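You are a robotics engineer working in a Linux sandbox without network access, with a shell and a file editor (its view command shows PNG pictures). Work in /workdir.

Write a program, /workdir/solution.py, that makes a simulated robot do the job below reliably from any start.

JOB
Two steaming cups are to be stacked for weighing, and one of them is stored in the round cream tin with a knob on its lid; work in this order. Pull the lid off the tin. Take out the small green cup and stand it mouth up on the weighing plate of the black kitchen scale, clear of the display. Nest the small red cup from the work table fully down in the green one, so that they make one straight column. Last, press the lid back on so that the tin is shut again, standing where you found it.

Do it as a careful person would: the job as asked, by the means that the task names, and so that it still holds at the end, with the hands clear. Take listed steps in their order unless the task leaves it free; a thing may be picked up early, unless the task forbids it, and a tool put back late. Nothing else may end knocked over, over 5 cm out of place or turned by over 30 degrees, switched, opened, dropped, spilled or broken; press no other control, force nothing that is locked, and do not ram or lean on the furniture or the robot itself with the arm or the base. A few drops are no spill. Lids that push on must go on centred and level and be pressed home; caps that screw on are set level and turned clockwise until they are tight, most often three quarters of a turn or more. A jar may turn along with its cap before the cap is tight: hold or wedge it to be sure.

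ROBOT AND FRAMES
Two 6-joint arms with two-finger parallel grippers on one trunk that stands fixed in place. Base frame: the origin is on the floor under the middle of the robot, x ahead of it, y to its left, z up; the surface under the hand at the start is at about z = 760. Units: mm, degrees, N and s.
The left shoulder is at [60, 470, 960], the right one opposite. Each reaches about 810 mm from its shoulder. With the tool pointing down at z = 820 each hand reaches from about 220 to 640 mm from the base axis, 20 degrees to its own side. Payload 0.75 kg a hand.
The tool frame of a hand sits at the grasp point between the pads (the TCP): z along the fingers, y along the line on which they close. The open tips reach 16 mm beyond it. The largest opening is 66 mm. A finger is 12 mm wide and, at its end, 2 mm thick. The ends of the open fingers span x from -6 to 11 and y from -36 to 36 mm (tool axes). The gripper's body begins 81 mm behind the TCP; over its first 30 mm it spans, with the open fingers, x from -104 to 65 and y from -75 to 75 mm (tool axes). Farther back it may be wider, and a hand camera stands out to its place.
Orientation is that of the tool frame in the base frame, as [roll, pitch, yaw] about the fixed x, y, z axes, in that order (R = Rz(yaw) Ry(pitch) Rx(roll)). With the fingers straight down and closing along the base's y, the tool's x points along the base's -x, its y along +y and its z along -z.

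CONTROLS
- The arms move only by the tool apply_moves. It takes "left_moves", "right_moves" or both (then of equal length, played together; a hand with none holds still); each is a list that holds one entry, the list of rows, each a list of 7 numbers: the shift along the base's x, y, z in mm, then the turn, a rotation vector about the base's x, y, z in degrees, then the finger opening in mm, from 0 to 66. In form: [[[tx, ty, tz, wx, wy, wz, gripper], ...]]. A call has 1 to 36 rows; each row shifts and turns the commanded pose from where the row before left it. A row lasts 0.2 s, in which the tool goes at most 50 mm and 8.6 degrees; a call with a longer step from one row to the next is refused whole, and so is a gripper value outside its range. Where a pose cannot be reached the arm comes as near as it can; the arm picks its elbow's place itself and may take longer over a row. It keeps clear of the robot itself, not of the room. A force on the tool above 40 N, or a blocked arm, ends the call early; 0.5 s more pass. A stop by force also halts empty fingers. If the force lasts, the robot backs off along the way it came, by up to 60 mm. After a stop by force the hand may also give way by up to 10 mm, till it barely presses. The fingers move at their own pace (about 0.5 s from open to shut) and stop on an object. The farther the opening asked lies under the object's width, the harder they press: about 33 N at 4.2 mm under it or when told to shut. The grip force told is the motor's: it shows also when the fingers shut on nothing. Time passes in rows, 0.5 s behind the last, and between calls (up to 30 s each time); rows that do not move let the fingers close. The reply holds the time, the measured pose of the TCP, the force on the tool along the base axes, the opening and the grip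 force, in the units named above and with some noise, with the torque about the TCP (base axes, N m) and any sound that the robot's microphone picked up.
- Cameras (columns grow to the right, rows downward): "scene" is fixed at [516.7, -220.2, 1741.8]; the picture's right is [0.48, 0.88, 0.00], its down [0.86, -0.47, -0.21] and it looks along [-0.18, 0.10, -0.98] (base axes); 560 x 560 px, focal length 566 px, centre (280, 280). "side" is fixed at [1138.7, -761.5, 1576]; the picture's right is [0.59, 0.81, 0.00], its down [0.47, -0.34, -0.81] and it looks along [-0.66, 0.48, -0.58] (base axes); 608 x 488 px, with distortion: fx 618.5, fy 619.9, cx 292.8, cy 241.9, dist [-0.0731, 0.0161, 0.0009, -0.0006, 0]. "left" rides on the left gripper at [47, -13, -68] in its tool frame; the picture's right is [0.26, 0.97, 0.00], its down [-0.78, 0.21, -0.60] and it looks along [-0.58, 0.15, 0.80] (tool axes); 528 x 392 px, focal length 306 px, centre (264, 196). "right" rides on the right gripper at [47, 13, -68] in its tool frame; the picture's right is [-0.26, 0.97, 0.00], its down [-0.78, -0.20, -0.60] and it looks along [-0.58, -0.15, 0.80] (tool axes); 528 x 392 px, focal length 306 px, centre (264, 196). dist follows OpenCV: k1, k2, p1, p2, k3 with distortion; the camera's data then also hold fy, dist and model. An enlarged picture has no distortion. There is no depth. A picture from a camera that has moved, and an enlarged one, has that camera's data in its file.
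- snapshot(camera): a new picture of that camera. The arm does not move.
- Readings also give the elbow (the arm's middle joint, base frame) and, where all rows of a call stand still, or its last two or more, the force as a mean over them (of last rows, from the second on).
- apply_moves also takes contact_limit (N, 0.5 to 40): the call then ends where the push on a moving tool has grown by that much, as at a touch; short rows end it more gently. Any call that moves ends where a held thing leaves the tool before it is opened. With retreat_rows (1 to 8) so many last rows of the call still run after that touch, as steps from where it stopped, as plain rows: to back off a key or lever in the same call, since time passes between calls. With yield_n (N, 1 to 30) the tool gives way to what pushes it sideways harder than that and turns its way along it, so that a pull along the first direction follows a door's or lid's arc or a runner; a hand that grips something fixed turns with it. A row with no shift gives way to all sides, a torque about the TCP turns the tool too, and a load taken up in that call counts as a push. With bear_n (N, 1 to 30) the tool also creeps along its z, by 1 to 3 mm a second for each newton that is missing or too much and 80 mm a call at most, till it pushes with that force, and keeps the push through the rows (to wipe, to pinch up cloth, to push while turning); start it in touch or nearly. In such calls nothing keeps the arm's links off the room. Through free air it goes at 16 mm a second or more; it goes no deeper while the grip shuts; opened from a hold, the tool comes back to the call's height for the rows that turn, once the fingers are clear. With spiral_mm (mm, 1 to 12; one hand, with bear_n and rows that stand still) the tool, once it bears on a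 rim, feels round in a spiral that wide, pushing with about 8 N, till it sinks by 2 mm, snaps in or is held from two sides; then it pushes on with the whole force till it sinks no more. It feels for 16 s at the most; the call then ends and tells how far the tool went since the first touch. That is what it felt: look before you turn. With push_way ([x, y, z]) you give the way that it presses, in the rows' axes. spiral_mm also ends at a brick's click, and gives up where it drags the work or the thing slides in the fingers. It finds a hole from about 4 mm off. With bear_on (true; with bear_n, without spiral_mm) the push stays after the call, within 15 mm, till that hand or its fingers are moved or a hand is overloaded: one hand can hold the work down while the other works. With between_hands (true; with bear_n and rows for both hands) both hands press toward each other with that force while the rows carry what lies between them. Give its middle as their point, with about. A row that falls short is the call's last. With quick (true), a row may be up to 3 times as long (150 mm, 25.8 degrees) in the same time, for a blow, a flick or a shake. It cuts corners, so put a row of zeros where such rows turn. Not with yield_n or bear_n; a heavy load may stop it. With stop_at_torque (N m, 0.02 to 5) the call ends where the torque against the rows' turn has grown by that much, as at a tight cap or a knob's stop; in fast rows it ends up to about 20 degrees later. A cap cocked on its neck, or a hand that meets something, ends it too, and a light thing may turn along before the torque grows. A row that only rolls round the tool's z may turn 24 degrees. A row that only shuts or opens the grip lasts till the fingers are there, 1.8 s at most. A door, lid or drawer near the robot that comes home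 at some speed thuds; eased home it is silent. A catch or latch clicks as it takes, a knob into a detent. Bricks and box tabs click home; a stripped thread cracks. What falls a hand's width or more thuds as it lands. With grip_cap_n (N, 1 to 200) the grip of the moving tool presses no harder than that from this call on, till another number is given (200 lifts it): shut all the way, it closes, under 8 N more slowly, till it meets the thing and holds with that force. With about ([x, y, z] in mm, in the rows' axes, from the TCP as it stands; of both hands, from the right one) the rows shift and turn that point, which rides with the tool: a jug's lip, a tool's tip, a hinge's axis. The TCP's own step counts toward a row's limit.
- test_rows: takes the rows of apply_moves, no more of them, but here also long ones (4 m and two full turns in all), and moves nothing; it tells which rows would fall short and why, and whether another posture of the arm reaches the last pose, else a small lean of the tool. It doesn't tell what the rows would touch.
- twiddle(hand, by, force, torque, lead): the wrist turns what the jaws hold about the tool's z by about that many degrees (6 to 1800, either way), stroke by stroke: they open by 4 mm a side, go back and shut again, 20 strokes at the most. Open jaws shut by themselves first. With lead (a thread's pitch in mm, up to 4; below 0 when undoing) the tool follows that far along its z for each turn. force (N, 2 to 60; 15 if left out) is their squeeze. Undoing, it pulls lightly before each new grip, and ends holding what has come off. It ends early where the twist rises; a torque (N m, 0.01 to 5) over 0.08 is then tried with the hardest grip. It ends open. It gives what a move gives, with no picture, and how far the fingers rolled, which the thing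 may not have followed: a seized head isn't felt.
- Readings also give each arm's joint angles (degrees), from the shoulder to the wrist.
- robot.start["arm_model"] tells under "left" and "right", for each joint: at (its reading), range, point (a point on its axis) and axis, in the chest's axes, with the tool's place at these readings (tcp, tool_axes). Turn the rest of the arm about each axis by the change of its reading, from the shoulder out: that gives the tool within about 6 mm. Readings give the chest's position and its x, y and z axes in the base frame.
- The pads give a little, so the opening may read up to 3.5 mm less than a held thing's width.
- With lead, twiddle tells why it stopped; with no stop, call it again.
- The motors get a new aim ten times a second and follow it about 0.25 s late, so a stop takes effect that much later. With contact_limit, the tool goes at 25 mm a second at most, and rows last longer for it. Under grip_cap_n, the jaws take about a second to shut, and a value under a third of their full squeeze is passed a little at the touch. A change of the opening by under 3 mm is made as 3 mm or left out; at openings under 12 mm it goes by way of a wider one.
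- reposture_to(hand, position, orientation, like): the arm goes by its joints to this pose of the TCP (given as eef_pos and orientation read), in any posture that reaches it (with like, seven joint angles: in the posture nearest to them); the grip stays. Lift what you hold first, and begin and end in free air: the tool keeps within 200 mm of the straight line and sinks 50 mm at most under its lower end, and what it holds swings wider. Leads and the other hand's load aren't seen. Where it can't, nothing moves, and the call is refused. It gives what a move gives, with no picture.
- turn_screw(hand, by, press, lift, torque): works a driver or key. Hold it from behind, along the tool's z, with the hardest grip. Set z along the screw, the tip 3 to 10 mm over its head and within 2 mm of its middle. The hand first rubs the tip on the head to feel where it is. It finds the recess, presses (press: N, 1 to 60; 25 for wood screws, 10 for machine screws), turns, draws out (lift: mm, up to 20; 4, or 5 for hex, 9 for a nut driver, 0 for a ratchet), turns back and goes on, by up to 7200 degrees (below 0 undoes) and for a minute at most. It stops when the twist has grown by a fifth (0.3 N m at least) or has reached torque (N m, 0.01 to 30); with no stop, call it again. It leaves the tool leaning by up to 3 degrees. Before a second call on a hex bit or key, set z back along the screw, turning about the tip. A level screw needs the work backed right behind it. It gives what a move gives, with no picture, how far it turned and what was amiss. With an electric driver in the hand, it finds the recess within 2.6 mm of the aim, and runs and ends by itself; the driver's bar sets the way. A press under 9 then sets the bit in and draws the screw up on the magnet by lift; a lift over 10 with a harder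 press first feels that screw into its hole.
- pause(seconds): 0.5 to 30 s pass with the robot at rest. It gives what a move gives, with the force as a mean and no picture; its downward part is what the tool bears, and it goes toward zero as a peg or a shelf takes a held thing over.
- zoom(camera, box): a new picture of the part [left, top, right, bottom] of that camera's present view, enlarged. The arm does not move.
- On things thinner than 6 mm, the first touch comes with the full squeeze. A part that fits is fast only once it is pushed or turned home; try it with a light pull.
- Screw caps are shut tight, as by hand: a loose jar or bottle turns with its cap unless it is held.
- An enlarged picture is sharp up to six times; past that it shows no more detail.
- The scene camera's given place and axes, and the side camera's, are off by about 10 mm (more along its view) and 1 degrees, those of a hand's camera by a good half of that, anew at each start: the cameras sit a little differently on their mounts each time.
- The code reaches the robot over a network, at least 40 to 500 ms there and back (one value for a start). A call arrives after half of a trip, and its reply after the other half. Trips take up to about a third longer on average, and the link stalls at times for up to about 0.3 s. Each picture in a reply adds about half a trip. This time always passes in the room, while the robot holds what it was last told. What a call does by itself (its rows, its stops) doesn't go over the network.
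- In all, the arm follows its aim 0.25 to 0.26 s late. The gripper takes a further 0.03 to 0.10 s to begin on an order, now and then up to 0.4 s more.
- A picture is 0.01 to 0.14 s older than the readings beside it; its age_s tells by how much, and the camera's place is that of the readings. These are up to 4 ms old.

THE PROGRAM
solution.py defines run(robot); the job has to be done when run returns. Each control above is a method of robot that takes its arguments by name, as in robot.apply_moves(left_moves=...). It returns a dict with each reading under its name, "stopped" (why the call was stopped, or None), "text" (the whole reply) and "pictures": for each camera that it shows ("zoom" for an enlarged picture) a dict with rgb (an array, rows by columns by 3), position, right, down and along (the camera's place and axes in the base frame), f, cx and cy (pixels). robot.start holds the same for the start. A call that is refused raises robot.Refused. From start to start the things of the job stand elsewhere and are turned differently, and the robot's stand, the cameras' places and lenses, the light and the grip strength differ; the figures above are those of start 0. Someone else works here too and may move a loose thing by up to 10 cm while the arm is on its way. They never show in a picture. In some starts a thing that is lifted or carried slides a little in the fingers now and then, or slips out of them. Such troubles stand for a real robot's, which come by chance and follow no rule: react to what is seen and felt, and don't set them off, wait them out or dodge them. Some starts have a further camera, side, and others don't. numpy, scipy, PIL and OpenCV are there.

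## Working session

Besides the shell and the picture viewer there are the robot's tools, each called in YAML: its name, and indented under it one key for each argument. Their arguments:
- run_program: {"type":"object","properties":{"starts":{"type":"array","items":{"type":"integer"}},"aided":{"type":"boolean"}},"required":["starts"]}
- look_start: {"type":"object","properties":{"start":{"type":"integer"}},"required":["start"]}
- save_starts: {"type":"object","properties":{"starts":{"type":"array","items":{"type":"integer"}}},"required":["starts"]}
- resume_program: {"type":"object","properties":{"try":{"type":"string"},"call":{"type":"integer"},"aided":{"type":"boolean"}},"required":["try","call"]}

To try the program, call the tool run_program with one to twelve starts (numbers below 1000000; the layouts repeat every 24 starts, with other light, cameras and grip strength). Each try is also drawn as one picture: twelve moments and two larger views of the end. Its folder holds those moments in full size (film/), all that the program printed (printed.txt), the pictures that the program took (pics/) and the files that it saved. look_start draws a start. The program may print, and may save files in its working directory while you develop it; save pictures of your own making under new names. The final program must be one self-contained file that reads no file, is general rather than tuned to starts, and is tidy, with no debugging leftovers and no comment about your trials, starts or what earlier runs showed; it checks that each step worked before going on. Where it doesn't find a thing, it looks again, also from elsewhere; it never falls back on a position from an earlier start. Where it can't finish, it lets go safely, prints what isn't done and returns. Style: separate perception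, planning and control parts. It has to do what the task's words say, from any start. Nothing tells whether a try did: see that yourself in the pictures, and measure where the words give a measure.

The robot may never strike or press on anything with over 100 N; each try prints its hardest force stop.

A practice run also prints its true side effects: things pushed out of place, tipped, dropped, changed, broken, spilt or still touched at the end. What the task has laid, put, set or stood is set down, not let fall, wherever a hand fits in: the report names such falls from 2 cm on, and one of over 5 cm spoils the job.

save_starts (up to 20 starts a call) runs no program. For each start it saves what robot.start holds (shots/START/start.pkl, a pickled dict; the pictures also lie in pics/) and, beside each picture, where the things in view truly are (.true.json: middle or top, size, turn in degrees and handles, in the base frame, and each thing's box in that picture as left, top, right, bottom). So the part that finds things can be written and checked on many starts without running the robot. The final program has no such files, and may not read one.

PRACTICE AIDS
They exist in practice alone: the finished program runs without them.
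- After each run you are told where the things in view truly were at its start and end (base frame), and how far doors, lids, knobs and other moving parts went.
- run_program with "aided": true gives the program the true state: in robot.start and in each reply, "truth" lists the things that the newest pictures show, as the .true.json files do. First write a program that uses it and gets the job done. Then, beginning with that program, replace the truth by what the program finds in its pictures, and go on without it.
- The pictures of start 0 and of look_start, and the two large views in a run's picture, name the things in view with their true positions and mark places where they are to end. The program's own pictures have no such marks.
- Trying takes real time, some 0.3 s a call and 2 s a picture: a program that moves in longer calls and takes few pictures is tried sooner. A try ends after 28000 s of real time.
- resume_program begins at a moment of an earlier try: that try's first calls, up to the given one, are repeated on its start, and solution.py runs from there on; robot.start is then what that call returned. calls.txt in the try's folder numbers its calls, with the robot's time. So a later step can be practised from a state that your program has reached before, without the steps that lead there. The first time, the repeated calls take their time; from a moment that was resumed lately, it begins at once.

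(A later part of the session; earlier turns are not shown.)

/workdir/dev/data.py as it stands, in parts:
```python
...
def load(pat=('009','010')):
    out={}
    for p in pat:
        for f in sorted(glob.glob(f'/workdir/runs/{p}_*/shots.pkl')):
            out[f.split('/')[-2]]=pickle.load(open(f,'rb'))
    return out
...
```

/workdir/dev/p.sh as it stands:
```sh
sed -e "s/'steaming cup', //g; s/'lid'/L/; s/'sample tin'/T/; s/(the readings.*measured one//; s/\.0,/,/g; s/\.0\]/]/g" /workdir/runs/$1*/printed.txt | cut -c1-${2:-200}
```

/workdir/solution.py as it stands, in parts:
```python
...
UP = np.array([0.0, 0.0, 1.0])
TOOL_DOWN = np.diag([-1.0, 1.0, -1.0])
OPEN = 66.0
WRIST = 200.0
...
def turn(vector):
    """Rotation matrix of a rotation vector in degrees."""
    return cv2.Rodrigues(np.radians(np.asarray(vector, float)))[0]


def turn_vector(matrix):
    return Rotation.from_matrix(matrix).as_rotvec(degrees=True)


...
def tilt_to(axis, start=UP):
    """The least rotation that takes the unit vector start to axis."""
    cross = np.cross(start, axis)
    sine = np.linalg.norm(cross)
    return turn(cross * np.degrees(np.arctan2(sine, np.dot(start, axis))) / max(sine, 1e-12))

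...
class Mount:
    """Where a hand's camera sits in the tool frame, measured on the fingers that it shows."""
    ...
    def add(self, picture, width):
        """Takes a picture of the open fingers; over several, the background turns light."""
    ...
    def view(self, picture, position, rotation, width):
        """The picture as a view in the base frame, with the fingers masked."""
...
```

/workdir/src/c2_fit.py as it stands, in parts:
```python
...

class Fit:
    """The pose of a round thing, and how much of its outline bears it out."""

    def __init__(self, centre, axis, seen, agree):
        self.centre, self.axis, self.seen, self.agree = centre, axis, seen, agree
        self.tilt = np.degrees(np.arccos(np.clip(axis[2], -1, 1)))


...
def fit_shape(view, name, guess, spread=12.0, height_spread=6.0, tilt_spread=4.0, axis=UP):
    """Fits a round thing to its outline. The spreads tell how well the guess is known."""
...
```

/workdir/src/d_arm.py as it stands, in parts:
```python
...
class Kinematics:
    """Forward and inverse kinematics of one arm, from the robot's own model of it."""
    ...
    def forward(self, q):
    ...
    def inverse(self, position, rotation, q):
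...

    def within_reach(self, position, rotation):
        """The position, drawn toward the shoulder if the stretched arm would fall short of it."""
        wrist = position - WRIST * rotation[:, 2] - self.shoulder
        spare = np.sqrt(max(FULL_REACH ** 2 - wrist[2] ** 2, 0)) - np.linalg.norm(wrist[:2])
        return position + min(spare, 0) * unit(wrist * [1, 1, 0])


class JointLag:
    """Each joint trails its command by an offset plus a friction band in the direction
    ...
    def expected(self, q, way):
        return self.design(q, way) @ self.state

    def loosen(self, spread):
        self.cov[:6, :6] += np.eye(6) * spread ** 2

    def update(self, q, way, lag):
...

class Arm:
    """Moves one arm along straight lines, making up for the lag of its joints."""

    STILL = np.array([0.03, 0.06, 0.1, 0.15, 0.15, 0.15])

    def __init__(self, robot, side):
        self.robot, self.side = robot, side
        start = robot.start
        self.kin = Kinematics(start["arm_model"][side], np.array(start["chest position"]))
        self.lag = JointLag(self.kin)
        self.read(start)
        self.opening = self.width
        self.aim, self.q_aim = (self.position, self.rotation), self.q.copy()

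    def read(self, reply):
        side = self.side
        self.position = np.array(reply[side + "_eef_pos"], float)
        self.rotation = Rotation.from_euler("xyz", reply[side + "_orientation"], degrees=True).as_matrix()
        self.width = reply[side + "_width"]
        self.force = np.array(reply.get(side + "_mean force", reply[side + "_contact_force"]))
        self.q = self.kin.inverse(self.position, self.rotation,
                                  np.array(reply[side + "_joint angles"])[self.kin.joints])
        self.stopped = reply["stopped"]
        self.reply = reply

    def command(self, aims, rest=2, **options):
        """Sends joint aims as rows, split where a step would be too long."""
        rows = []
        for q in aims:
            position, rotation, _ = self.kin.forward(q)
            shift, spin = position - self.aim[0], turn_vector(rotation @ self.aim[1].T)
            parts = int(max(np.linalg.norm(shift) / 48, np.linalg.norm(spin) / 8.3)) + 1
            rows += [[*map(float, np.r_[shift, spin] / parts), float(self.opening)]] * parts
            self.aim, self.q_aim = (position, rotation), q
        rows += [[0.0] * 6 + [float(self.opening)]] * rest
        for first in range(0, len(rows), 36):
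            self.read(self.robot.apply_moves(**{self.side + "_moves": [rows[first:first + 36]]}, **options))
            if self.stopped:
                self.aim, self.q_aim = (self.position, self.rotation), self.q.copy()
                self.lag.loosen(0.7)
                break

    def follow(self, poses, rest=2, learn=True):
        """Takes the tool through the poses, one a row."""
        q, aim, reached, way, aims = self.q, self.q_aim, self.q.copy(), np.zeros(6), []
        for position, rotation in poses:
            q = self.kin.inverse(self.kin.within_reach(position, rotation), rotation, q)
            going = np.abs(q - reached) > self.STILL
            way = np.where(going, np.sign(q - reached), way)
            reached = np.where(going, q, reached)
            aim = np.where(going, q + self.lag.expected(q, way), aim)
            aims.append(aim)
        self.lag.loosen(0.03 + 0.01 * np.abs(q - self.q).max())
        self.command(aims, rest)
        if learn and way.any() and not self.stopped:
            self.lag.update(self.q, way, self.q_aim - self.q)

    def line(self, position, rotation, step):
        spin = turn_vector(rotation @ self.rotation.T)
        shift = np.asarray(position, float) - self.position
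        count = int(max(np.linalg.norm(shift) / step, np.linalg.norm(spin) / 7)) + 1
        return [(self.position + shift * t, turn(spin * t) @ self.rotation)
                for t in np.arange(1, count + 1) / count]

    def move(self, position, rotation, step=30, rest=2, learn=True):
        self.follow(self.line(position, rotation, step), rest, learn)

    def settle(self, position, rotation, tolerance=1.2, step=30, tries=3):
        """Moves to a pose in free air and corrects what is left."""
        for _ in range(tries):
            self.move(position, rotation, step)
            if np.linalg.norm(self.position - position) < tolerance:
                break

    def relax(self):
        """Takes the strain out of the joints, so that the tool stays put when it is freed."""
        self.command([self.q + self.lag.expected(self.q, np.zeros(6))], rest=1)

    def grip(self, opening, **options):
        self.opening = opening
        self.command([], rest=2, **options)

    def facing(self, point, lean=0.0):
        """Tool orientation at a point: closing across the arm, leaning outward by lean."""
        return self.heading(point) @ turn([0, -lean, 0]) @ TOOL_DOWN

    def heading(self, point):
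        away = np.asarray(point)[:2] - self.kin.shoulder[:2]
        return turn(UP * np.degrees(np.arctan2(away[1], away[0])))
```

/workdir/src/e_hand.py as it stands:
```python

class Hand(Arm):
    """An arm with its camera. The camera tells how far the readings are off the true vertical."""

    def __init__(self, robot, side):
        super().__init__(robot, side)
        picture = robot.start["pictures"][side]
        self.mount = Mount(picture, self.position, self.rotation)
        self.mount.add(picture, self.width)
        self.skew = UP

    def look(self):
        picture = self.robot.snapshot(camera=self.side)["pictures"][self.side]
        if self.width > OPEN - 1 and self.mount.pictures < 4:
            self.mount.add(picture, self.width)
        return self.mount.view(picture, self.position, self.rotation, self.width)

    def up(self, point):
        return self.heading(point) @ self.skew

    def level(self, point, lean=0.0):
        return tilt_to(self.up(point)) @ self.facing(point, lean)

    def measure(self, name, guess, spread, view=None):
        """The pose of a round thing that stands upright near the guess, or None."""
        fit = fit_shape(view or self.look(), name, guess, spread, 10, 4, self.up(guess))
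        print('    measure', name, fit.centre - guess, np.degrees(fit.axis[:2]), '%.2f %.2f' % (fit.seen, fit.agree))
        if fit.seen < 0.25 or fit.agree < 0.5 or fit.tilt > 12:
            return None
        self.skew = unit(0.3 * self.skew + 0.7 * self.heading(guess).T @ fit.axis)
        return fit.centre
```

View /workdir/view/m.png

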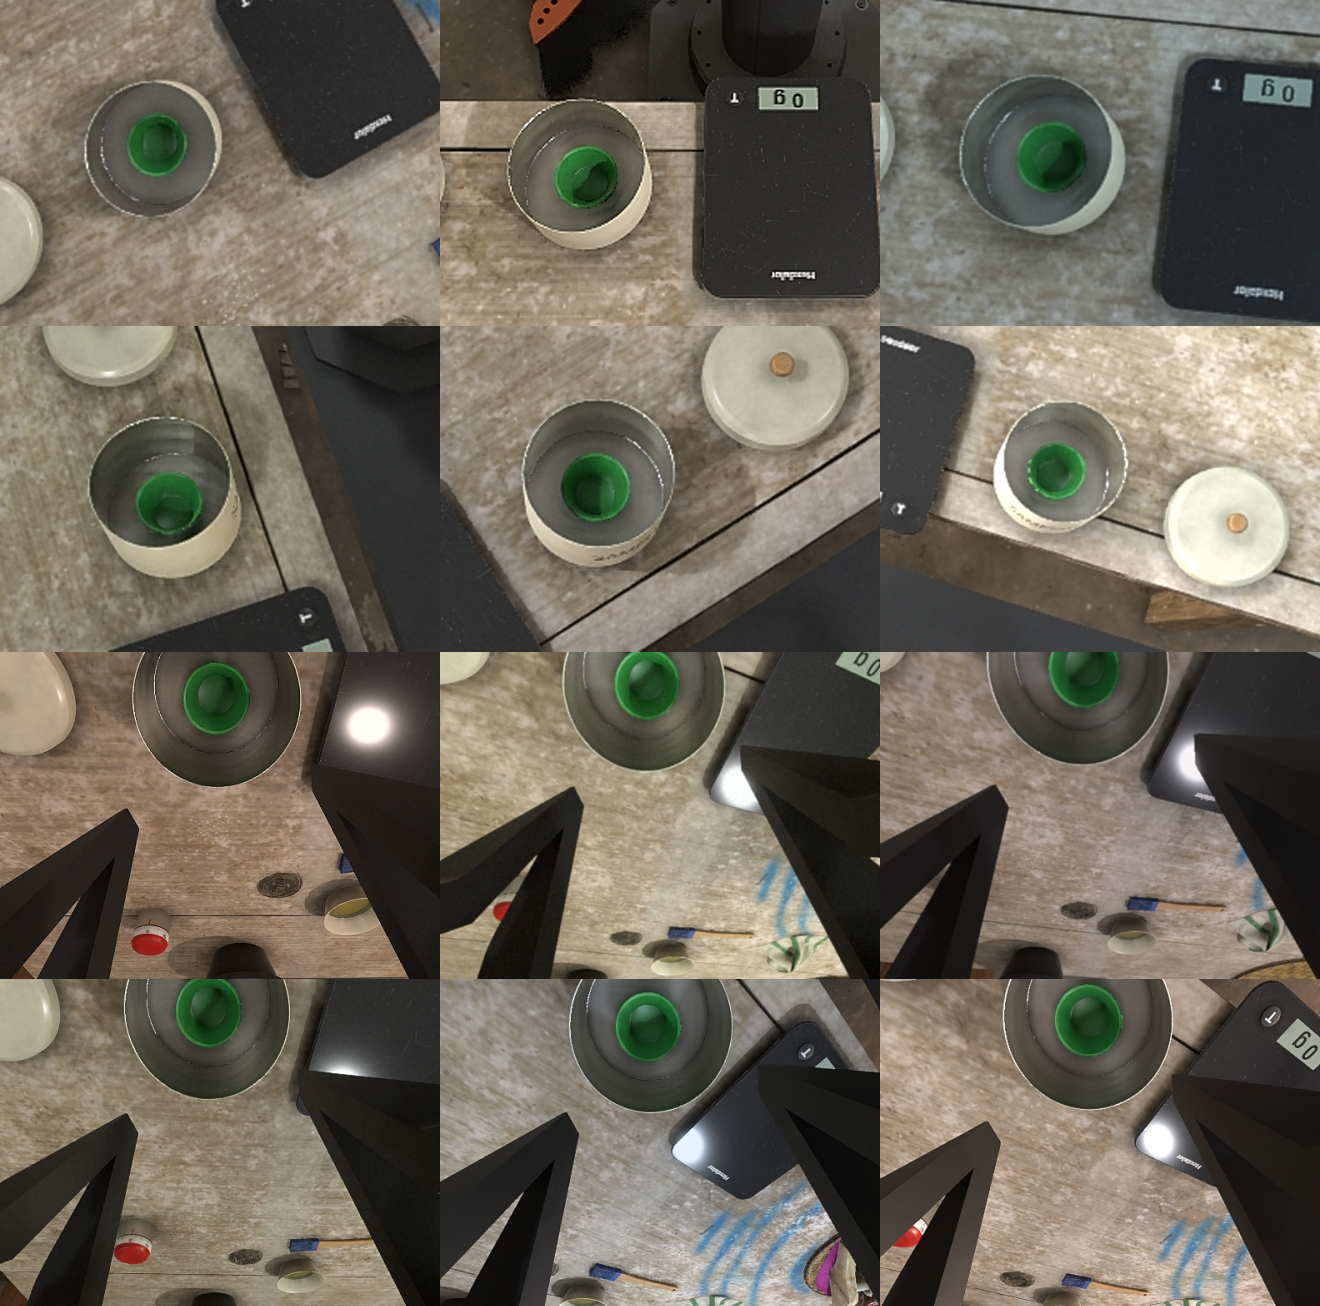

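```bash
cd /workdir && python - <<'EOF'
s=open('src/d_arm.py').read()
head=s[:s.index('class Arm:')]
arm='''class Arm:
    """Moves one arm along straight lines, making up for the lag of its joints and for the
    skew by which the tool's true orientation differs from its readings."""

    STILL = np.array([0.03, 0.06, 0.1, 0.15, 0.15, 0.15])

    def __init__(self, robot, side):
        self.robot, self.side = robot, side
        start = robot.start
        self.kin = Kinematics(start["arm_model"][side], np.array(start["chest position"]))
        self.lag = JointLag(self.kin)
        self.skew = np.zeros(3)
        self.read(start)
        self.opening = OPEN
        self.aim, self.q_aim = self.reading, self.q.copy()

    def read(self, reply):
        side = self.side
        self.reading = (np.array(reply[side + "_eef_pos"], float),
                        Rotation.from_euler("xyz", reply[side + "_orientation"], degrees=True).as_matrix())
        self.width = reply[side + "_width"]
        self.force = np.array(reply.get(side + "_mean force", reply[side + "_contact_force"]))
        self.q = self.kin.inverse(*self.reading, np.array(reply[side + "_joint angles"])[self.kin.joints])
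        self.stopped = reply["stopped"]
        self.position, self.rotation = self.true_pose(*self.reading)

    def true_pose(self, position, rotation):
        fix = turn(self.kin.heading(position) @ self.skew)
        lever = WRIST * (rotation[:, 2] + UP)
        return position + fix @ lever - lever, fix @ rotation

    def read_pose(self, position, rotation):
        fix = turn(self.kin.heading(position) @ self.skew)
        lever = WRIST * (fix.T @ rotation[:, 2] + UP)
        return position - fix @ lever + lever, fix.T @ rotation

    def command(self, aims, rest=2, **options):
        """Sends joint aims as rows, split where a step would be too long."""
        rows = []
        for q in aims:
            position, rotation, _ = self.kin.forward(q)
            shift, spin = position - self.aim[0], turn_vector(rotation @ self.aim[1].T)
            parts = int(max(np.linalg.norm(shift) / 48, np.linalg.norm(spin) / 8.3)) + 1
            rows += [[*map(float, np.r_[shift, spin] / parts), float(self.opening)]] * parts
            self.aim, self.q_aim = (position, rotation), q
        rows += [[0.0] * 6 + [float(self.opening)]] * rest
        for first in range(0, len(rows), 36):
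            self.read(self.robot.apply_moves(**{self.side + "_moves": [rows[first:first + 36]]}, **options))
            if self.stopped:
                self.aim, self.q_aim = self.reading, self.q.copy()
                self.lag.loosen(0.7)
                break

    def follow(self, poses, learn=True):
        """Takes the tool through the poses, one a row."""
        q, aim, reached, way, aims = self.q, self.q_aim, self.q.copy(), np.zeros(6), []
        for pose in poses:
            position, rotation = self.read_pose(*pose)
            q = self.kin.inverse(self.kin.within_reach(position, rotation), rotation, q)
            going = np.abs(q - reached) > self.STILL
            way = np.where(going, np.sign(q - reached), way)
            reached = np.where(going, q, reached)
            aim = np.where(going, q + self.lag.expected(q, way), aim)
            aims.append(aim)
        self.lag.loosen(0.03 + 0.01 * np.abs(q - self.q).max())
        self.command(aims)
        if learn and way.any() and not self.stopped:
            self.lag.update(self.q, way, self.q_aim - self.q)

    def move(self, position, rotation, step=30, learn=True):
        spin = turn_vector(rotation @ self.rotation.T)
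        shift = np.asarray(position, float) - self.position
        count = int(max(np.linalg.norm(shift) / step, np.linalg.norm(spin) / 7)) + 1
        self.follow([(self.position + shift * t, turn(spin * t) @ self.rotation)
                     for t in np.arange(1, count + 1) / count], learn)

    def settle(self, position, rotation, step=30, tolerance=1.2):
        """Moves to a pose in free air and corrects what is left."""
        for _ in range(3):
            self.move(position, rotation, step)
            if np.linalg.norm(self.position - position) < tolerance:
                break

    def push(self, depth):
        """Lowers the command by depth, and tells how far the tool has followed."""
        height = self.position[2]
        step = np.linalg.solve(self.kin.forward(self.q)[2], [0, 0, -depth, 0, 0, 0])
        self.command([self.q_aim + np.degrees(step)])
        return height - self.position[2]

    def touch_down(self, position, rotation, beyond=12):
        """Lowers the tool till it rests on something, and tells how far above the pose that is."""
        self.move(position + 3 * UP, rotation, step=5, learn=False)
        while self.position[2] > position[2] - beyond and self.push(4) > 1.5:
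            pass
        return self.position[2] - position[2]

    def relax(self):
        """Takes the strain out of the joints, so that the tool stays put when it is freed."""
        self.command([self.q + self.lag.expected(self.q, np.zeros(6))], rest=1)

    def grip(self, opening, force=200):
        self.opening = opening
        self.command([], grip_cap_n=force)
'''
head=head.replace('''    def within_reach(self''','''    def heading(self, point):
        away = np.asarray(point)[:2] - self.shoulder[:2]
        return turn(UP * np.degrees(np.arctan2(away[1], away[0])))

    def facing(self, point, lean=0.0, spin=0.0):
        """Tool orientation at a point: closing across the arm, leaning outward, spun about its axis."""
        return self.heading(point) @ turn([0, -lean, 0]) @ turn(UP * spin) @ TOOL_DOWN

    def within_reach(self''')
open('src/d_arm.py','w').write(head+arm)
open('src/e_hand.py','w').write('''

class Hand(Arm):
    """An arm with its camera, and the thing that it holds."""

    def __init__(self, robot, side):
        super().__init__(robot, side)
        picture = robot.start["pictures"][side]
        self.mount = Mount(picture, self.position, self.rotation)
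        self.mount.add(picture, self.width)
        self.skew_spread, self.skew_seen_at = 4.0, self.position
        self.load = None

    def look(self):
        picture = self.robot.snapshot(camera=self.side)["pictures"][self.side]
        if self.width > OPEN - 1 and self.mount.pictures < 4:
            self.mount.add(picture, self.width)
        return self.mount.view(picture, self.position, self.rotation, self.width)

    def measure(self, name, guess, spread, view=None):
        """The centre of a round thing that stands near the guess, or None. Its axis tells the skew."""
        known = min(self.skew_spread + 0.006 * np.linalg.norm(self.position - self.skew_seen_at), 4.0)
        fit = fit_shape(view or self.look(), name, guess, spread, 10, known + 1)
        self.fit = fit
        if fit.seen < 0.25 or fit.agree < 0.5 or fit.tilt > 12:
            return None
        gain = known ** 2 / (known ** 2 + AXIS_ERROR[name] ** 2)
        local = self.rotation.T @ (fit.centre - self.position)
        self.skew = self.skew + gain * self.kin.heading(self.position).T @ turn_vector(tilt_to(UP, fit.axis))
        self.skew_spread, self.skew_seen_at = known * np.sqrt(1 - gain), self.position
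        self.position, self.rotation = self.true_pose(*self.reading)
        return self.position + self.rotation @ local

    def take_up(self, name, centre, axis=UP):
        self.load = (name, self.rotation.T @ (centre - self.position), self.rotation.T @ axis)

    def inspect_load(self):
        name, offset, axis = self.load
        fit = fit_shape(self.look(), name, self.position + self.rotation @ offset, 4, 5, 5, self.rotation @ axis)
        self.fit = fit
        if fit.agree > 0.45:
            self.take_up(name, fit.centre, fit.axis)

    def pose_for(self, centre, rotation, axis=UP):
        """The tool pose, near the rotation, that brings the load to a centre and an axis."""
        _, offset, held_axis = self.load
        rotation = tilt_to(axis, rotation @ held_axis) @ rotation
        return centre - rotation @ offset, rotation
''')
s=open('src/c2_fit.py').read()
s=s.replace('''

class Fit:''','''AXIS_ERROR = {"red": 1.5, "green": 1.5, "lid": 0.3, "tin": 2.5}


class Fit:''')
open('src/c2_fit.py','w').write(s)
EOF
cat > dev/x1.py <<'EOF'

import pickle
np.set_printoptions(precision=1, suppress=True, linewidth=200)
class Lab:
    def __init__(s, robot):
        s.robot=robot; s.L,s.R=Hand(robot,'left'),Hand(robot,'right'); s.truth=robot.start['truth']; s.shots=[]
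        s.tin0=s.thing('sample tin')
    def refresh(s): s.truth=s.robot.snapshot(camera='side')['truth']
    def all(s,n): return [t for t in s.truth if t['name']==n]
    def thing(s,n):
        a=s.all(n); return np.array(a[0].get('centre',a[0].get('top'))) if a else None
    def snap(s,a,tag,cam=None):
        r=s.robot.snapshot(camera=cam or a.side); s.truth=r['truth']
        s.shots.append(dict(tag=tag,side=a.side,pic=list(r['pictures'].values())[0],cam=cam or a.side,pos=a.position,rot=a.rotation,width=a.width,truth=r['truth']))
    def tell(s,a,tag,names,cam=None):
        s.snap(a,tag,cam)
        print(tag,a.position,'w %.1f'%a.width,'F',a.force,a.stopped or '',[(t['name'],t['centre'],t.get('tilt')) for t in s.truth if t['name'] in names])
    def aside(s,a):
        p=np.array([300,480*(1 if a.side=='left' else -1),1080.]); a.move(p,a.kin.facing(p))
    def save(s): pickle.dump(s.shots,open('shots.pkl','wb'))
    def m(s,a,name,c,spread):
        m=a.measure(name,c,spread); f=a.fit
        print('    m',name,None if m is None else m-c,np.degrees(f.axis[:2]),'%.2f %.2f'%(f.seen,f.agree))
        return c if m is None else m
    def home(s,a,name,c,dists,lean=0,back=0):
        spread=30
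        for d in dists:
            r=a.kin.facing(c,lean); a.move(c+r@[back,0,-d],r); c=s.m(a,name,c,spread); spread=10
        return c
    def take_lid(s,k):
        R=s.R; R.grip(66)
        k=s.home(R,'lid',k,(120,40)); R.grip(45); r=R.kin.facing(k)
        R.settle(k+r@[-2.5,0,-6],r,step=10); k=s.m(R,'lid',k,6); R.settle(k+r@[-2.5,0,-6],r,step=10); R.relax()
        R.grip(0); R.take_up('lid',k); R.move(R.position+UP*40,r,step=6); R.inspect_load(); print('held',R.load[1],np.degrees(R.load[2][:2])); return k
    def park_lid(s,spot):
        R=s.R; r=R.kin.facing(spot)
        R.move(*R.pose_for(spot+[0,0,150],r)); R.move(*R.pose_for(spot+[0,0,50],r),step=15); print('park',R.touch_down(*R.pose_for(spot+[0,0,39],r))); R.relax(); R.grip(66); R.move(spot+[0,0,200],r)
EOF
cat > dev/e12.py <<'EOF'
def run(robot):
    s=Lab(robot); L,R=s.L,s.R; N=('lid','sample tin')
    s.aside(L); k=np.r_[s.tin0[:2],865]
    for dx,dy,dz in ((0,0,0),(4,0,0),(-4,0,0),(0,3.5,0),(0,-3.5,2),(3,3,-2)):
        print('--- offset',dx,dy,dz)
        k=s.take_lid(k); s.refresh(); now=s.thing('sample tin')
        H=R.kin.heading(k); out=H[:,0]; r=R.kin.facing(k)
        T=k+(now-s.tin0)*[1,1,0]+H@[dx,dy,dz]-25*UP
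        def pose(tilt,o,z):
            axis=turn(H@[0,-tilt,0])@UP; hook=T+out*(o-63.5)+z*UP
            return R.pose_for(hook-tilt_to(axis)@H@[-63.5,0,-39],r,axis)
        R.settle(*pose(12,-9,8),step=12); s.tell(R,'over',N,'side')
        R.move(*pose(12,-9,-6),step=5); s.tell(R,'hooked',N,'side')
        R.move(*pose(12,4.5,-6),step=4,learn=False); s.tell(R,'drawn',N,'side')
        R.follow([pose(t,4.5,-6) for t in (10,8,6,4,2,0)],learn=False); s.tell(R,'level',N,'side')
        print('gap',R.touch_down(*pose(0,4,-14))); s.tell(R,'down',N,'side')
        R.push(12); s.tell(R,'pressed',N,'side'); R.relax(); R.grip(66); R.move(R.position+UP*30,r); s.tell(R,'free',N,'side')
        s.tin0=s.thing('sample tin'); k=T+25*UP
    s.save()
EOF
cat src/*.py dev/x1.py dev/e12.py > solution.py
```

```text
(no output)
```

run_program:
  starts: [3]
  aided: true

```text
start 3: the program ran to its end; ended at 226 s after 215 calls; force stops 0; side effects: none; picture: runs/017_start3/film.png
truly, at the start (base frame, mm): sample tin middle [338.0, -110.0, 800.0], turned -90.0 degrees; kitchen scale pan top [356.0, 90.0, 778.0], turned -90.0 degrees; steaming cup middle [314.0, 236.0, 775.0], turned 65.0 degrees; lid middle [338.0, -110.0, 848.0], turned -90.0 degrees; kitchen scale middle [338.0, 90.0, 769.0], turned -90.0 degrees; kitchen scale tare button middle [252.0, 35.0, 779.0], slid to -0.0 (shut 0.0, open 2.0)
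truly, at the end (base frame, mm): sample tin middle [344.0, -82.0, 800.0], turned -93.0 degrees; kitchen scale pan top [356.0, 90.0, 778.0], turned -90.0 degrees; steaming cup middle [314.0, 236.0, 775.0], turned 65.0 degrees; lid middle [344.0, -82.0, 848.0], turned -93.0 degrees; kitchen scale tare button middle [252.0, 35.0, 779.0], slid to -0.0 (shut 0.0, open 2.0); kitchen scale middle [338.0, 90.0, 769.0], turned -90.0 degrees; noodle press plunger middle [439.0, 578.0, 800.0], turned -127.0 degrees; mesh steaming mat middle [355.0, 606.0, 767.0], its own corners [[271.0, 757.0, 774.0], [219.0, 494.0, 774.0], [489.0, 512.0, 765.0], [493.0, 744.0, 773.0]], 100% lying open; bamboo tray middle [376.0, 599.0, 765.0], turned -57.0 degrees
truly, parts that move: kitchen scale tare button slides from 0 (shut) to 2 (open) mm: -0 at the start, -0 to -0 on the way, -0 at the end; dial turns from 0 (shut) to 355 (open) degrees: 0 at the start, 0 to 0 on the way, 0 at the end
ample tin', [347.0, -98.0, 800.0], 0), ('lid', [347.0, -98.0, 848.0], 1)]
free [348.4 -85.  897.5] w 66.0 F [ 0.1 -0.3 -8.3]  [('sample tin', [347.0, -98.0, 800.0], 0), ('lid', [347.0, -98.0, 848.0], 0)]
--- offset 0 -3.5 2
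    m lid [ 3.9  1.  -0. ] [-0.3  0.3] 0.57 0.88
    m lid [0.1 1.  0.2] [ 0.1 -0.2] 0.50 0.90
    m lid [-0.3  0.1 -0.3] [ 0.3 -0.1] 0.38 0.73
held [ 2.9 -0.1  6.6] [-0.1  0. ]
over [ 340.6 -103.8  905.5] w 20.1 F [1.1 0.3 4.6]  [('sample tin', [347.0, -98.0, 800.0], 0), ('lid', [343.0, -112.0, 884.0], 12)]
hooked [ 338.9 -103.8  892.3] w 20.1 F [1.9 1.5 5.2]  [('sample tin', [347.0, -98.0, 800.0], 0), ('lid', [341.0, -113.0, 871.0], 12)]
drawn [345.9 -95.7 889.5] w 20.1 F [-10.4 -12.6  -1.7]  [('sample tin', [349.0, -97.0, 800.0], 0), ('lid', [348.0, -105.0, 868.0], 9)]
level [356.9 -87.4 877.6] w 20.1 F [-10.1 -14.5   1.5]  [('sample tin', [349.0, -97.0, 800.0], 0), ('lid', [353.0, -99.0, 858.0], 5)]
gap 1.1592692535805327
down [355.  -86.6 871.9] w 19.4 F [ 1.8  1.  10.2]  [('sample tin', [349.0, -97.0, 800.0], 0), ('lid', [351.0, -98.0, 853.0], 6)]
pressed [352.9 -85.  865.4] w 18.7 F [ 0.1  1.7 19.5]  [('sample tin', [351.0, -97.0, 800.0], 0), ('lid', [351.0, -97.0, 848.0], 0)]
free [354.7 -86.3 893.5] w 66.0 F [-0.8  0.2 -7.9]  [('sample tin', [351.0, -97.0, 800.0], 0), ('lid', [351.0, -97.0, 848.0], 0)]
--- offset 3 3 -2
    m lid [ 1.5  2.3 -1.7] [-0.4  0.3] 0.58 0.77
    m lid [-0.5  0.9 -0.3] [ 0.1 -0.3] 0.47 0.77
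    m lid [-0.5  0.2 -0. ] [ 0.3 -0. ] 0.38 0.85
held [ 2.2 -0.   5.7] [ 0.  -0.5]
over [339.4 -97.4 901.3] w 19.7 F [ 9.8 14.  -2.2]  [('sample tin', [351.0, -97.0, 800.0], 0), ('lid', [342.0, -106.0, 881.0], 12)]
hooked [339.  -97.7 886.3] w 19.7 F [1.4 2.  5.4]  [('sample tin', [351.0, -97.0, 800.0], 0), ('lid', [342.0, -107.0, 866.0], 12)]
drawn [348.1 -87.4 884.5] w 19.7 F [ -9.  -14.3  -1.1]  [('sample tin', [353.0, -94.0, 800.0], 0), ('lid', [351.0, -97.0, 864.0], 10)]
level [355.7 -80.1 872. ] w 19.7 F [-10.4 -15.1  -1.2]  [('sample tin', [354.0, -93.0, 800.0], 0), ('lid', [354.0, -92.0, 852.0], 2)]
gap 1.8055980059849617
down [355.7 -80.1 867.6] w 19.7 F [ 3.1  3.7 18.4]  [('sample tin', [354.0, -92.0, 800.0], 0), ('lid', [354.0, -92.0, 848.0], 1)]
pressed [356.8 -79.  865.1] w 19.0 F [ 2.4  0.5 25.6]  [('sample tin', [355.0, -91.0, 800.0], 0), ('lid', [355.0, -91.0, 848.0], 0)]
free [361.  -80.6 896.3] w 66.0 F [-1.1 -0.1 -7.8]  [('sample tin', [344.0, -82.0, 800.0], 0), ('lid', [344.0, -82.0, 848.0], 0)]
```

```bash
cd /workdir && sh dev/p.sh 017 150 | grep -v '  m lid' | head -48; tail -5 runs/017_start3/calls.txt | cut -c1-400
```

```text
--- offset 0 0 0
held [ 3.6 -0.   7.2] [-0.2 -0. ]
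over [ 328.9 -114.3  904.8] w 20.1 F [ 5.5  9.7 -3.5]  [(T, [338, -110, 800], 0), (L, [331, -123, 883], 12)]
hooked [ 329.2 -113.1  891.3] w 20.1 F [1.2 0.2 5.2]  [(T, [338, -110, 800], 0), (L, [331, -122, 869], 12)]
drawn [ 335.8 -103.3  890.2] w 20.1 F [ -8.8 -12.6  -1.8]  [(T, [339, -109, 800], 0), (L, [337, -113, 868], 10)]
level [343.6 -95.  877.1] w 20.1 F [ -9.7 -12.5  -0.8]  [(T, [339, -109, 800], 0), (L, [340, -108, 855], 4)]
gap 0.1783884664279185
down [342.7 -95.9 869.5] w 20.1 F [ 2.2  3.5 16.8]  [(T, [340, -109, 800], 0), (L, [340, -109, 848], 1)]
pressed [343.4 -95.1 865.4] w 18.7 F [-0.3 -0.5 23.3]  [(T, [340, -109, 800], 0), (L, [340, -109, 848], 1)]
free [342.2 -95.2 897.2] w 66.0 F [-0.4 -0.3 -7.8]  [(T, [340, -109, 800], 0), (L, [340, -109, 847], 0)]
--- offset 4 0 0
held [2.5 0.  4.9] [-0.3  0.1]
over [ 333.3 -108.8  901.1] w 20.1 F [-5.7 -8.5 -0.4]  [(T, [340, -109, 800], 0), (L, [335, -117, 882], 12)]
hooked [ 331.5 -109.1  888. ] w 20.1 F [1.2 1.7 5. ]  [(T, [340, -109, 800], 0), (L, [334, -118, 868], 12)]
drawn [339.9 -99.1 885.8] w 20.1 F [ -9.9 -12.4  -1.9]  [(T, [343, -106, 800], 0), (L, [342, -109, 866], 9)]
level [346.9 -91.4 872.7] w 20.1 F [ -9.9 -14.   -0.9]  [(T, [343, -105, 800], 0), (L, [344, -104, 854], 4)]
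gap 0.5946940950849466
down [347.1 -91.5 867.1] w 20.1 F [ 2.3  2.2 17.2]  [(T, [345, -103, 800], 0), (L, [345, -103, 848], 0)]
pressed [347.4 -90.5 864.7] w 18.7 F [ 1.2  0.6 26.3]  [(T, [345, -103, 800], 0), (L, [345, -102, 847], 0)]
free [351.  -89.3 894.8] w 66.0 F [-0.5  0.6 -8. ]  [(T, [345, -103, 800], 0), (L, [345, -103, 848], 0)]
--- offset -4 0 0
held [ 3.  -0.   6.1] [-0.1 -0.2]
over [ 331.4 -111.2  902.3] w 20.1 F [2.7 3.  4.2]  [(T, [345, -103, 800], 0), (L, [333, -120, 881], 12)]
hooked [ 331.2 -110.7  889.7] w 20.1 F [1.4 2.  5.3]  [(T, [345, -103, 800], 0), (L, [333, -120, 869], 12)]
drawn [339.8 -99.8 888.1] w 20.1 F [ -8.5 -10.9  -1.2]  [(T, [345, -103, 800], 0), (L, [342, -109, 867], 12)]
level [346.8 -91.8 874.3] w 20.1 F [ -9.2 -13.   -1.3]  [(T, [345, -103, 800], 0), (L, [345, -104, 854], 0)]
gap -0.11574997440891366
down [347.2 -91.3 868.1] w 20.1 F [ 3.1  5.6 17.1]  [(T, [345, -103, 800], 0), (L, [345, -103, 848], 0)]
pressed [348.3 -90.5 865.2] w 18.7 F [ 1.   3.  23.8]  [(T, [346, -103, 800], 0), (L, [346, -103, 848], 0)]
free [352.1 -91.  895.3] w 66.0 F [-0.5 -0.4 -8. ]  [(T, [345, -102, 800], 0), (L, [345, -102, 848], 0)]
--- offset 0 3.5 0
held [ 2.7 -0.   5.9] [-0.1  0.2]
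over [ 333.9 -104.6  903.5] w 20.1 F [ 9.8 12.4 -2.7]  [(T, [346, -102, 800], 0), (L, [336, -113, 883], 12)]
hooked [ 332.9 -105.   888.5] w 20.1 F [1.1 1.8 5.2]  [(T, [346, -102, 800], 0), (L, [335, -114, 868], 12)]
drawn [340.6 -94.5 886.5] w 20.1 F [ -8.4 -13.9  -1.7]  [(T, [346, -102, 800], 0), (L, [343, -104, 866], 10)]
level [349. -87. 873.] w 20.1 F [ -9.3 -15.2  -1. ]  [(T, [346, -101, 800], 0), (L, [347, -99, 853], 4)]
gap 3.5842444760302214
down [349.3 -85.8 871.7] w 20.1 F [ 9.4 11.4  1.9]  [(T, [346, -100, 800], 0), (L, [347, -98, 852], 4)]
pressed [348.7 -86.4 868.1] w 20.1 F [6.  6.9 8.8]  [(T, [347, -98, 800], 0), (L, [347, -98, 848], 1)]
free [348.4 -85.  897.5] w 66.0 F [ 0.1 -0.3 -8.3]  [(T, [347, -98, 800], 0), (L, [347, -98, 848], 0)]
--- offset 0 -3.5 2
held [ 2.9 -0.1  6.6] [-0.1  0. ]
over [ 340.6 -103.8  905.5] w 20.1 F [1.1 0.3 4.6]  [(T, [347, -98, 800], 0), (L, [343, -112, 884], 12)]
hooked [ 338.9 -103.8  892.3] w 20.1 F [1.9 1.5 5.2]  [(T, [347, -98, 800], 0), (L, [341, -113, 871], 12)]
drawn [345.9 -95.7 889.5] w 20.1 F [-10.4 -12.6  -1.7]  [(T, [349, -97, 800], 0), (L, [348, -105, 868], 9)]
level [356.9 -87.4 877.6] w 20.1 F [-10.1 -14.5   1.5]  [(T, [349, -97, 800], 0), (L, [353, -99, 858], 5)]
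gap 1.1592692535805327
down [355.  -86.6 871.9] w 19.4 F [ 1.8  1.  10.2]  [(T, [349, -97, 800], 0), (L, [351, -98, 853], 6)]
211 221.6 s snapshot
212 222.7 s apply_moves
213 224.1 s apply_moves
214 225.6 s apply_moves
215 225.7 s snapshot
```

```bash
cd /workdir && cat > dev/e13.py <<'EOF'
def run(robot):
    s=Lab(robot); L,R=s.L,s.R; C=('steaming cup','sample tin')
    s.aside(L); k=s.take_lid(np.r_[s.tin0[:2],865]); 
    s.park_lid(np.r_[k[:2],k[2]-105]+[0,-180,0])
    c=k-[0,0,72]; T=k-25*UP
    for mode,put in (('a',(0,0)),('a',(2,2)),('b',(0,-3)),('b',(3,0)),('a',(0,0))):
        print('---',mode)
        R.grip(66); r=R.kin.facing(c); R.move(T+r@[25,0,-70],r); v=R.look(); T=R.measure('tin',T,20,v); v=R.look(); c=s.m(R,'green',c,12); T=s.m(R,'tin',T,4)
        off=(c-T)*[1,1,0]; s.tell(R,'look',C); o=R.kin.heading(c).T@off; spin=0 if abs(o[1])<0.7 else (np.degrees(np.arctan2(o[1],o[0]))+90)%180-90
        print('off',off,c[2]-T[2],'spin %.0f'%spin)
        r=R.kin.facing(c,0,spin)
        R.move(c+r@[-2.5,0,-66],r); 
        for j in range(3):
            R.move(c+r@[-2.5,0,-24],r,step=12); c=s.m(R,'green',c,4); e=R.rotation.T@(c-R.position)-[2.5,0,24]; print('   hover',e)
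            if abs(e[1])<0.8 and abs(e[0])<2: break
        R.grip(63); R.move(c+r@[-2.5,0,-16+1.5],r,step=4); s.tell(R,'63',C); print('   depth %.1f'%(c[2]-R.position[2]+16))
        if mode=='a':
            R.grip(60); R.move(c+r@[-2.5,0,-16+5.5],r,step=4,learn=False); s.tell(R,'60',C); print('   depth %.1f'%(c[2]-R.position[2]+16))
        else:
            R.grip(45,2); s.tell(R,'light',C); R.move(c+r@[-2.5,0,-16+8],r,step=4,learn=False); R.push(4); s.tell(R,'slid',C); print('   depth %.1f'%(c[2]-R.position[2]+16))
        R.relax(); R.grip(45,12); s.tell(R,'held',C); R.take_up('green',c); p=R.position
        R.move(p+UP*25,r,step=8); R.inspect_load(); s.tell(R,'up',C); print('   load',R.load[1]-[2.5,0,16],np.degrees(R.load[2][:2]),'%.2f'%R.fit.agree)
        R.touch_down(*R.pose_for(np.r_[T[:2]+put,c[2]],r)); R.relax(); R.grip(60); R.move(R.position+UP*30,r,step=10)
    s.save()
EOF
cat src/*.py dev/x1.py dev/e13.py > solution.py
```

```text
(no output)
```

run_program:
  starts: [3]
  aided: true

```text
start 3: the program ran to its end; ended at 197 s after 179 calls; force stops 0; side effects: none; picture: runs/018_start3/film.png
truly, at the start (base frame, mm): sample tin middle [338.0, -110.0, 800.0], turned -90.0 degrees; kitchen scale pan top [356.0, 90.0, 778.0], turned -90.0 degrees; steaming cup middle [314.0, 236.0, 775.0], turned 65.0 degrees; lid middle [338.0, -110.0, 848.0], turned -90.0 degrees; kitchen scale middle [338.0, 90.0, 769.0], turned -90.0 degrees; kitchen scale tare button middle [252.0, 35.0, 779.0], slid to -0.0 (shut 0.0, open 2.0)
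truly, at the end (base frame, mm): sample tin middle [345.0, -108.0, 800.0], turned -91.0 degrees; steaming cup middle [349.0, -98.0, 779.0], turned -97.0 degrees; kitchen scale pan top [356.0, 90.0, 778.0], turned -90.0 degrees; steaming cup middle [314.0, 236.0, 775.0], turned 65.0 degrees; cup top [349.0, -98.0, 768.0], turned -97.0 degrees; kitchen scale tare button middle [252.0, 35.0, 779.0], slid to -0.0 (shut 0.0, open 2.0); lid middle [337.0, -287.0, 782.0], turned -109.0 degrees; kitchen scale middle [338.0, 90.0, 769.0], turned -90.0 degrees; noodle press plunger middle [439.0, 578.0, 800.0], turned -127.0 degrees; mesh steaming mat middle [355.0, 606.0, 767.0], its own corners [[271.0, 757.0, 774.0], [219.0, 494.0, 774.0], [489.0, 512.0, 765.0], [493.0, 744.0, 773.0]], 100% lying open; bamboo tray middle [376.0, 599.0, 765.0], turned -57.0 degrees; dial middle [728.0, -220.0, 808.0], turned to 0.0 degrees (shut 0.0, open 355.0); kitchen timer middle [728.0, -220.0, 777.0], turned -90.0 degrees
truly, parts that move: kitchen scale tare button slides from 0 (shut) to 2 (open) mm: -0 at the start, -0 to -0 on the way, -0 at the end; dial turns from 0 (shut) to 355 (open) degrees: 0 at the start, 0 to 0 on the way, 0 at the end
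up', [314.0, 236.0, 775.0], 0)]
off [-1.7  2.4 -0. ] -46.825944207152475 spin 73
    m green [-3.5  1.8 -0.8] [0.4 0. ] 1.00 0.86
   hover [-4.   0.6  1.6]
    m green [-0.2  0.2  0.1] [0.1 0.1] 1.00 0.77
   hover [-1.2 -0.2 -1.2]
63 [337.4 -95.8 805.5] w 62.9 F [0.7 0.8 5. ]  [('sample tin', [342.0, -109.0, 800.0], 0), ('steaming cup', [339.0, -107.0, 779.0], 0), ('steaming cup', [314.0, 236.0, 775.0], 0)]
   depth 0.5
light [337.2 -95.7 805.4] w 57.5 F [-0.1 -1.2  5.8]  [('sample tin', [342.0, -109.0, 800.0], 0), ('steaming cup', [339.0, -108.0, 779.0], 0), ('steaming cup', [314.0, 236.0, 775.0], 0)]
slid [338.6 -92.8 805.4] w 57.5 F [-1.4 -2.3 16.9]  [('sample tin', [342.0, -109.0, 800.0], 0), ('steaming cup', [340.0, -105.0, 778.0], 1), ('steaming cup', [314.0, 236.0, 775.0], 0)]
   depth 0.6
held [338.8 -92.4 806.2] w 44.9 F [ 1.1  2.  -1.2]  [('sample tin', [342.0, -109.0, 800.0], 0), ('steaming cup', [346.0, -100.0, 779.0], 0), ('steaming cup', [314.0, 236.0, 775.0], 0)]
up [340.4 -91.8 831.1] w 44.9 F [-0.5 -0.6 -8.2]  [('sample tin', [342.0, -109.0, 800.0], 0), ('steaming cup', [346.0, -100.0, 779.0], 0), ('steaming cup', [314.0, 236.0, 775.0], 0)]
   load [1.1 3.1 0.1] [-0.4 -0.9] 0.07
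--- a
    m green [13.   7.1  1. ] [0.1 0.1] 1.00 0.96
    m tin [ 0.  -0.  -0.1] [-0.7 -0.6] 0.73 0.92
look [ 330.8 -121.7  906.4] w 66.0 F [ 9.1 11.6 -3.4]  [('sample tin', [345.0, -109.0, 800.0], 0), ('steaming cup', [349.0, -99.0, 779.0], 0), ('steaming cup', [314.0, 236.0, 775.0], 0)]
off [ 4.9 10.3 -0. ] -46.57014415185347 spin 12
    m green [-3.1  0.7 -1.1] [ 0.1 -0.2] 1.00 0.73
   hover [-0.5  1.4  2.8]
    m green [0.  0.5 0.2] [0.3 0.4] 1.00 0.83
   hover [-0.3  0.7  1.3]
63 [350.9 -85.3 812.2] w 60.5 F [-3.6 -6.4 11.5]  [('sample tin', [345.0, -108.0, 801.0], 1), ('steaming cup', [349.0, -99.0, 779.0], 1), ('steaming cup', [314.0, 236.0, 775.0], 0)]
   depth -6.1
60 [351.3 -84.9 809.5] w 57.1 F [ -6.7 -11.2  14.8]  [('sample tin', [345.0, -108.0, 800.0], 0), ('steaming cup', [349.0, -98.0, 779.0], 0), ('steaming cup', [314.0, 236.0, 775.0], 0)]
   depth -3.4
held [350.9 -85.9 809.3] w 45.2 F [5.4 7.6 0.1]  [('sample tin', [345.0, -108.0, 800.0], 0), ('steaming cup', [349.0, -98.0, 779.0], 0), ('steaming cup', [314.0, 236.0, 775.0], 0)]
up [350.1 -86.5 830.7] w 45.2 F [-0.2 -1.  -8.5]  [('sample tin', [345.0, -108.0, 800.0], 0), ('steaming cup', [349.0, -98.0, 779.0], 0), ('steaming cup', [314.0, 236.0, 775.0], 0)]
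   load [1.2 1.  3.1] [-0.6 -0.1] 0.14
```

```bash
cd /workdir && sh dev/p.sh 018 150 | grep -v '  m lid' | head -70
```

```text
held [ 1.9 -0.   5.8] [ 0.1 -0.4]
park 0.8118681143397453
--- a
    m green [ 1.2 -1.3  0.3] [0.5 0.7] 1.00 0.98
    m tin [-0.  -0.1 -0.1] [-0.5 -0. ] 0.72 0.89
look [ 320.9 -119.3  902.1] w 66.0 F [ -7.8 -11.8  -1.9]  [(T, [338, -110, 800], 0), ([338, -110, 779], 0), ([314, 236, 775], 0)]
off [ 0.5 -0.  -0. ] -46.91694651565774 spin 0
    m green [-1.8  2.1 -0.5] [1.  0.9] 1.00 0.88
   hover [-3.1  1.7 -1.2]
    m green [-0.  -0.1  0.2] [0.7 0.4] 1.00 0.83
   hover [-1.1  0.7 -1.4]
63 [339.6 -98.1 805.1] w 62.9 F [ -8.4 -11.2   3.6]  [(T, [338, -110, 800], 0), ([338, -110, 779], 0), ([314, 236, 775], 0)]
   depth 0.9
60 [340.5 -96.5 804.1] w 59.8 F [-0.7 -2.1  4.6]  [(T, [338, -110, 800], 0), ([338, -110, 779], 0), ([314, 236, 775], 0)]
   depth 1.9
held [340.3 -96.4 804.2] w 55.4 F [ 2.4  2.  -0.2]  [(T, [338, -110, 800], 0), ([337, -111, 780], 4), ([314, 236, 775], 0)]
up [340.7 -95.2 829. ] w 55.4 F [-0.6 -0.6 -8.6]  [(T, [338, -110, 800], 0), ([337, -109, 805], 5), ([314, 236, 775], 0)]
   load [ 2.6 -0.  -2.8] [-4.1 -1.5] 0.77
--- a
    m green [ 6.7 -0.8  1. ] [0.1 0.5] 1.00 0.91
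    m tin [0.  0.3 0. ] [-0.8 -0.4] 0.72 0.94
look [ 324.4 -120.5  909.4] w 66.0 F [ 8.5 13.2 -2.5]  [(T, [338, -110, 800], 0), ([342, -110, 779], 0), ([314, 236, 775], 0)]
off [ 5.   0.1 -0. ] -46.80485943496478 spin -51
    m green [-1.9  0.3 -0.9] [ 0.7 -0.3] 1.00 0.77
   hover [ 0.9  1.5 -0.2]
    m green [-0.1 -0.6 -0.2] [ 0.3 -0.1] 1.00 0.76
   hover [-0.2  0.2  0.4]
63 [ 344.6 -100.7  806.4] w 62.6 F [1.5 2.3 7. ]  [(T, [338, -110, 800], 0), ([342, -110, 779], 0), ([314, 236, 775], 0)]
   depth -0.5
60 [ 343.8 -100.1  801. ] w 58.8 F [-10.  -12.7   5.9]  [(T, [339, -110, 800], 0), ([343, -110, 779], 0), ([314, 236, 775], 0)]
   depth 4.9
held [343.9 -99.8 801.1] w 56.4 F [ 3.   3.6 -0. ]  [(T, [339, -110, 800], 0), ([343, -109, 779], 1), ([314, 236, 775], 0)]
up [343.7 -98.5 824.9] w 56.4 F [-0.3 -0.4 -8.5]  [(T, [339, -110, 800], 0), ([342, -107, 803], 1), ([314, 236, 775], 0)]
   load [-1.6  0.  -4.7] [0.2 0.1] 0.80
--- b
    m green [2.2 1.  0.8] [0.1 0.6] 1.00 0.91
    m tin [-0.1  0.3 -0.1] [-0.8 -0.2] 0.75 0.92
look [ 323.2 -119.3  907.9] w 66.0 F [ 5.   7.6 -5.5]  [(T, [339, -109, 800], 0), ([342, -108, 779], 0), ([314, 236, 775], 0)]
off [ 3.6  0.9 -0. ] -46.716928665841465 spin -39
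    m green [-1.8  1.6 -0.6] [0.6 0.1] 1.00 0.78
   hover [2.2 2.  0.9]
    m green [-0.4 -0.  -0.1] [ 0.3 -0.3] 1.00 0.74
   hover [ 0.1 -0.  -0.6]
63 [344.9 -97.4 806.7] w 62.2 F [-2.5 -3.1  9.1]  [(T, [340, -108, 800], 0), ([343, -107, 779], 0), ([314, 236, 775], 0)]
   depth -0.7
light [344.9 -97.  804.8] w 54.4 F [-1.6 -1.9  7.1]  [(T, [340, -108, 800], 0), ([340, -109, 779], 1), ([314, 236, 775], 0)]
slid [344.9 -97.4 796.6] w 52.7 F [0.5 0.4 9.2]  [(T, [340, -108, 800], 0), ([341, -104, 783], 16), ([314, 236, 775], 0)]
   depth 9.4
held [345.1 -97.2 796.7] w 52.4 F [-6.6 -8.8 -0.8]  [(T, [340, -108, 800], 0), ([341, -104, 783], 15), ([314, 236, 775], 0)]
up [346.6 -97.7 820.7] w 52.4 F [-0.7 -0.7 -8.9]  [(T, [340, -108, 800], 0), ([342, -104, 807], 16), ([314, 236, 775], 0)]
   load [ 0.4 -0.4 -9.3] [-0.3  0. ] 0.31
--- b
    m green [-0.2 -0.6  0.6] [0.1 0.4] 1.00 0.87
    m tin [-0.2  0.1 -0.3] [-1.  -0.1] 0.83 0.94
look [ 323.2 -119.8  907.6] w 66.0 F [ 3.3  4.7 -6.4]  [(T, [342, -109, 800], 0), ([339, -107, 779], 0), ([314, 236, 775], 0)]
off [-1.7  2.4 -0. ] -46.825944207152475 spin 73
    m green [-3.5  1.8 -0.8] [0.4 0. ] 1.00 0.86
   hover [-4.   0.6  1.6]
    m green [-0.2  0.2  0.1] [0.1 0.1] 1.00 0.77
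   hover [-1.2 -0.2 -1.2]
63 [337.4 -95.8 805.5] w 62.9 F [0.7 0.8 5. ]  [(T, [342, -109, 800], 0), ([339, -107, 779], 0), ([314, 236, 775], 0)]
   depth 0.5
light [337.2 -95.7 805.4] w 57.5 F [-0.1 -1.2  5.8]  [(T, [342, -109, 800], 0), ([339, -108, 779], 0), ([314, 236, 775], 0)]
slid [338.6 -92.8 805.4] w 57.5 F [-1.4 -2.3 16.9]  [(T, [342, -109, 800], 0), ([340, -105, 778], 1), ([314, 236, 775], 0)]
   depth 0.6
held [338.8 -92.4 806.2] w 44.9 F [ 1.1  2.  -1.2]  [(T, [342, -109, 800], 0), ([346, -100, 779], 0), ([314, 236, 775], 0)]
up [340.4 -91.8 831.1] w 44.9 F [-0.5 -0.6 -8.2]  [(T, [342, -109, 800], 0), ([346, -100, 779], 0), ([314, 236, 775], 0)]
   load [1.1 3.1 0.1] [-0.4 -0.9] 0.07
--- a
    m green [13.   7.1  1. ] [0.1 0.1] 1.00 0.96
```

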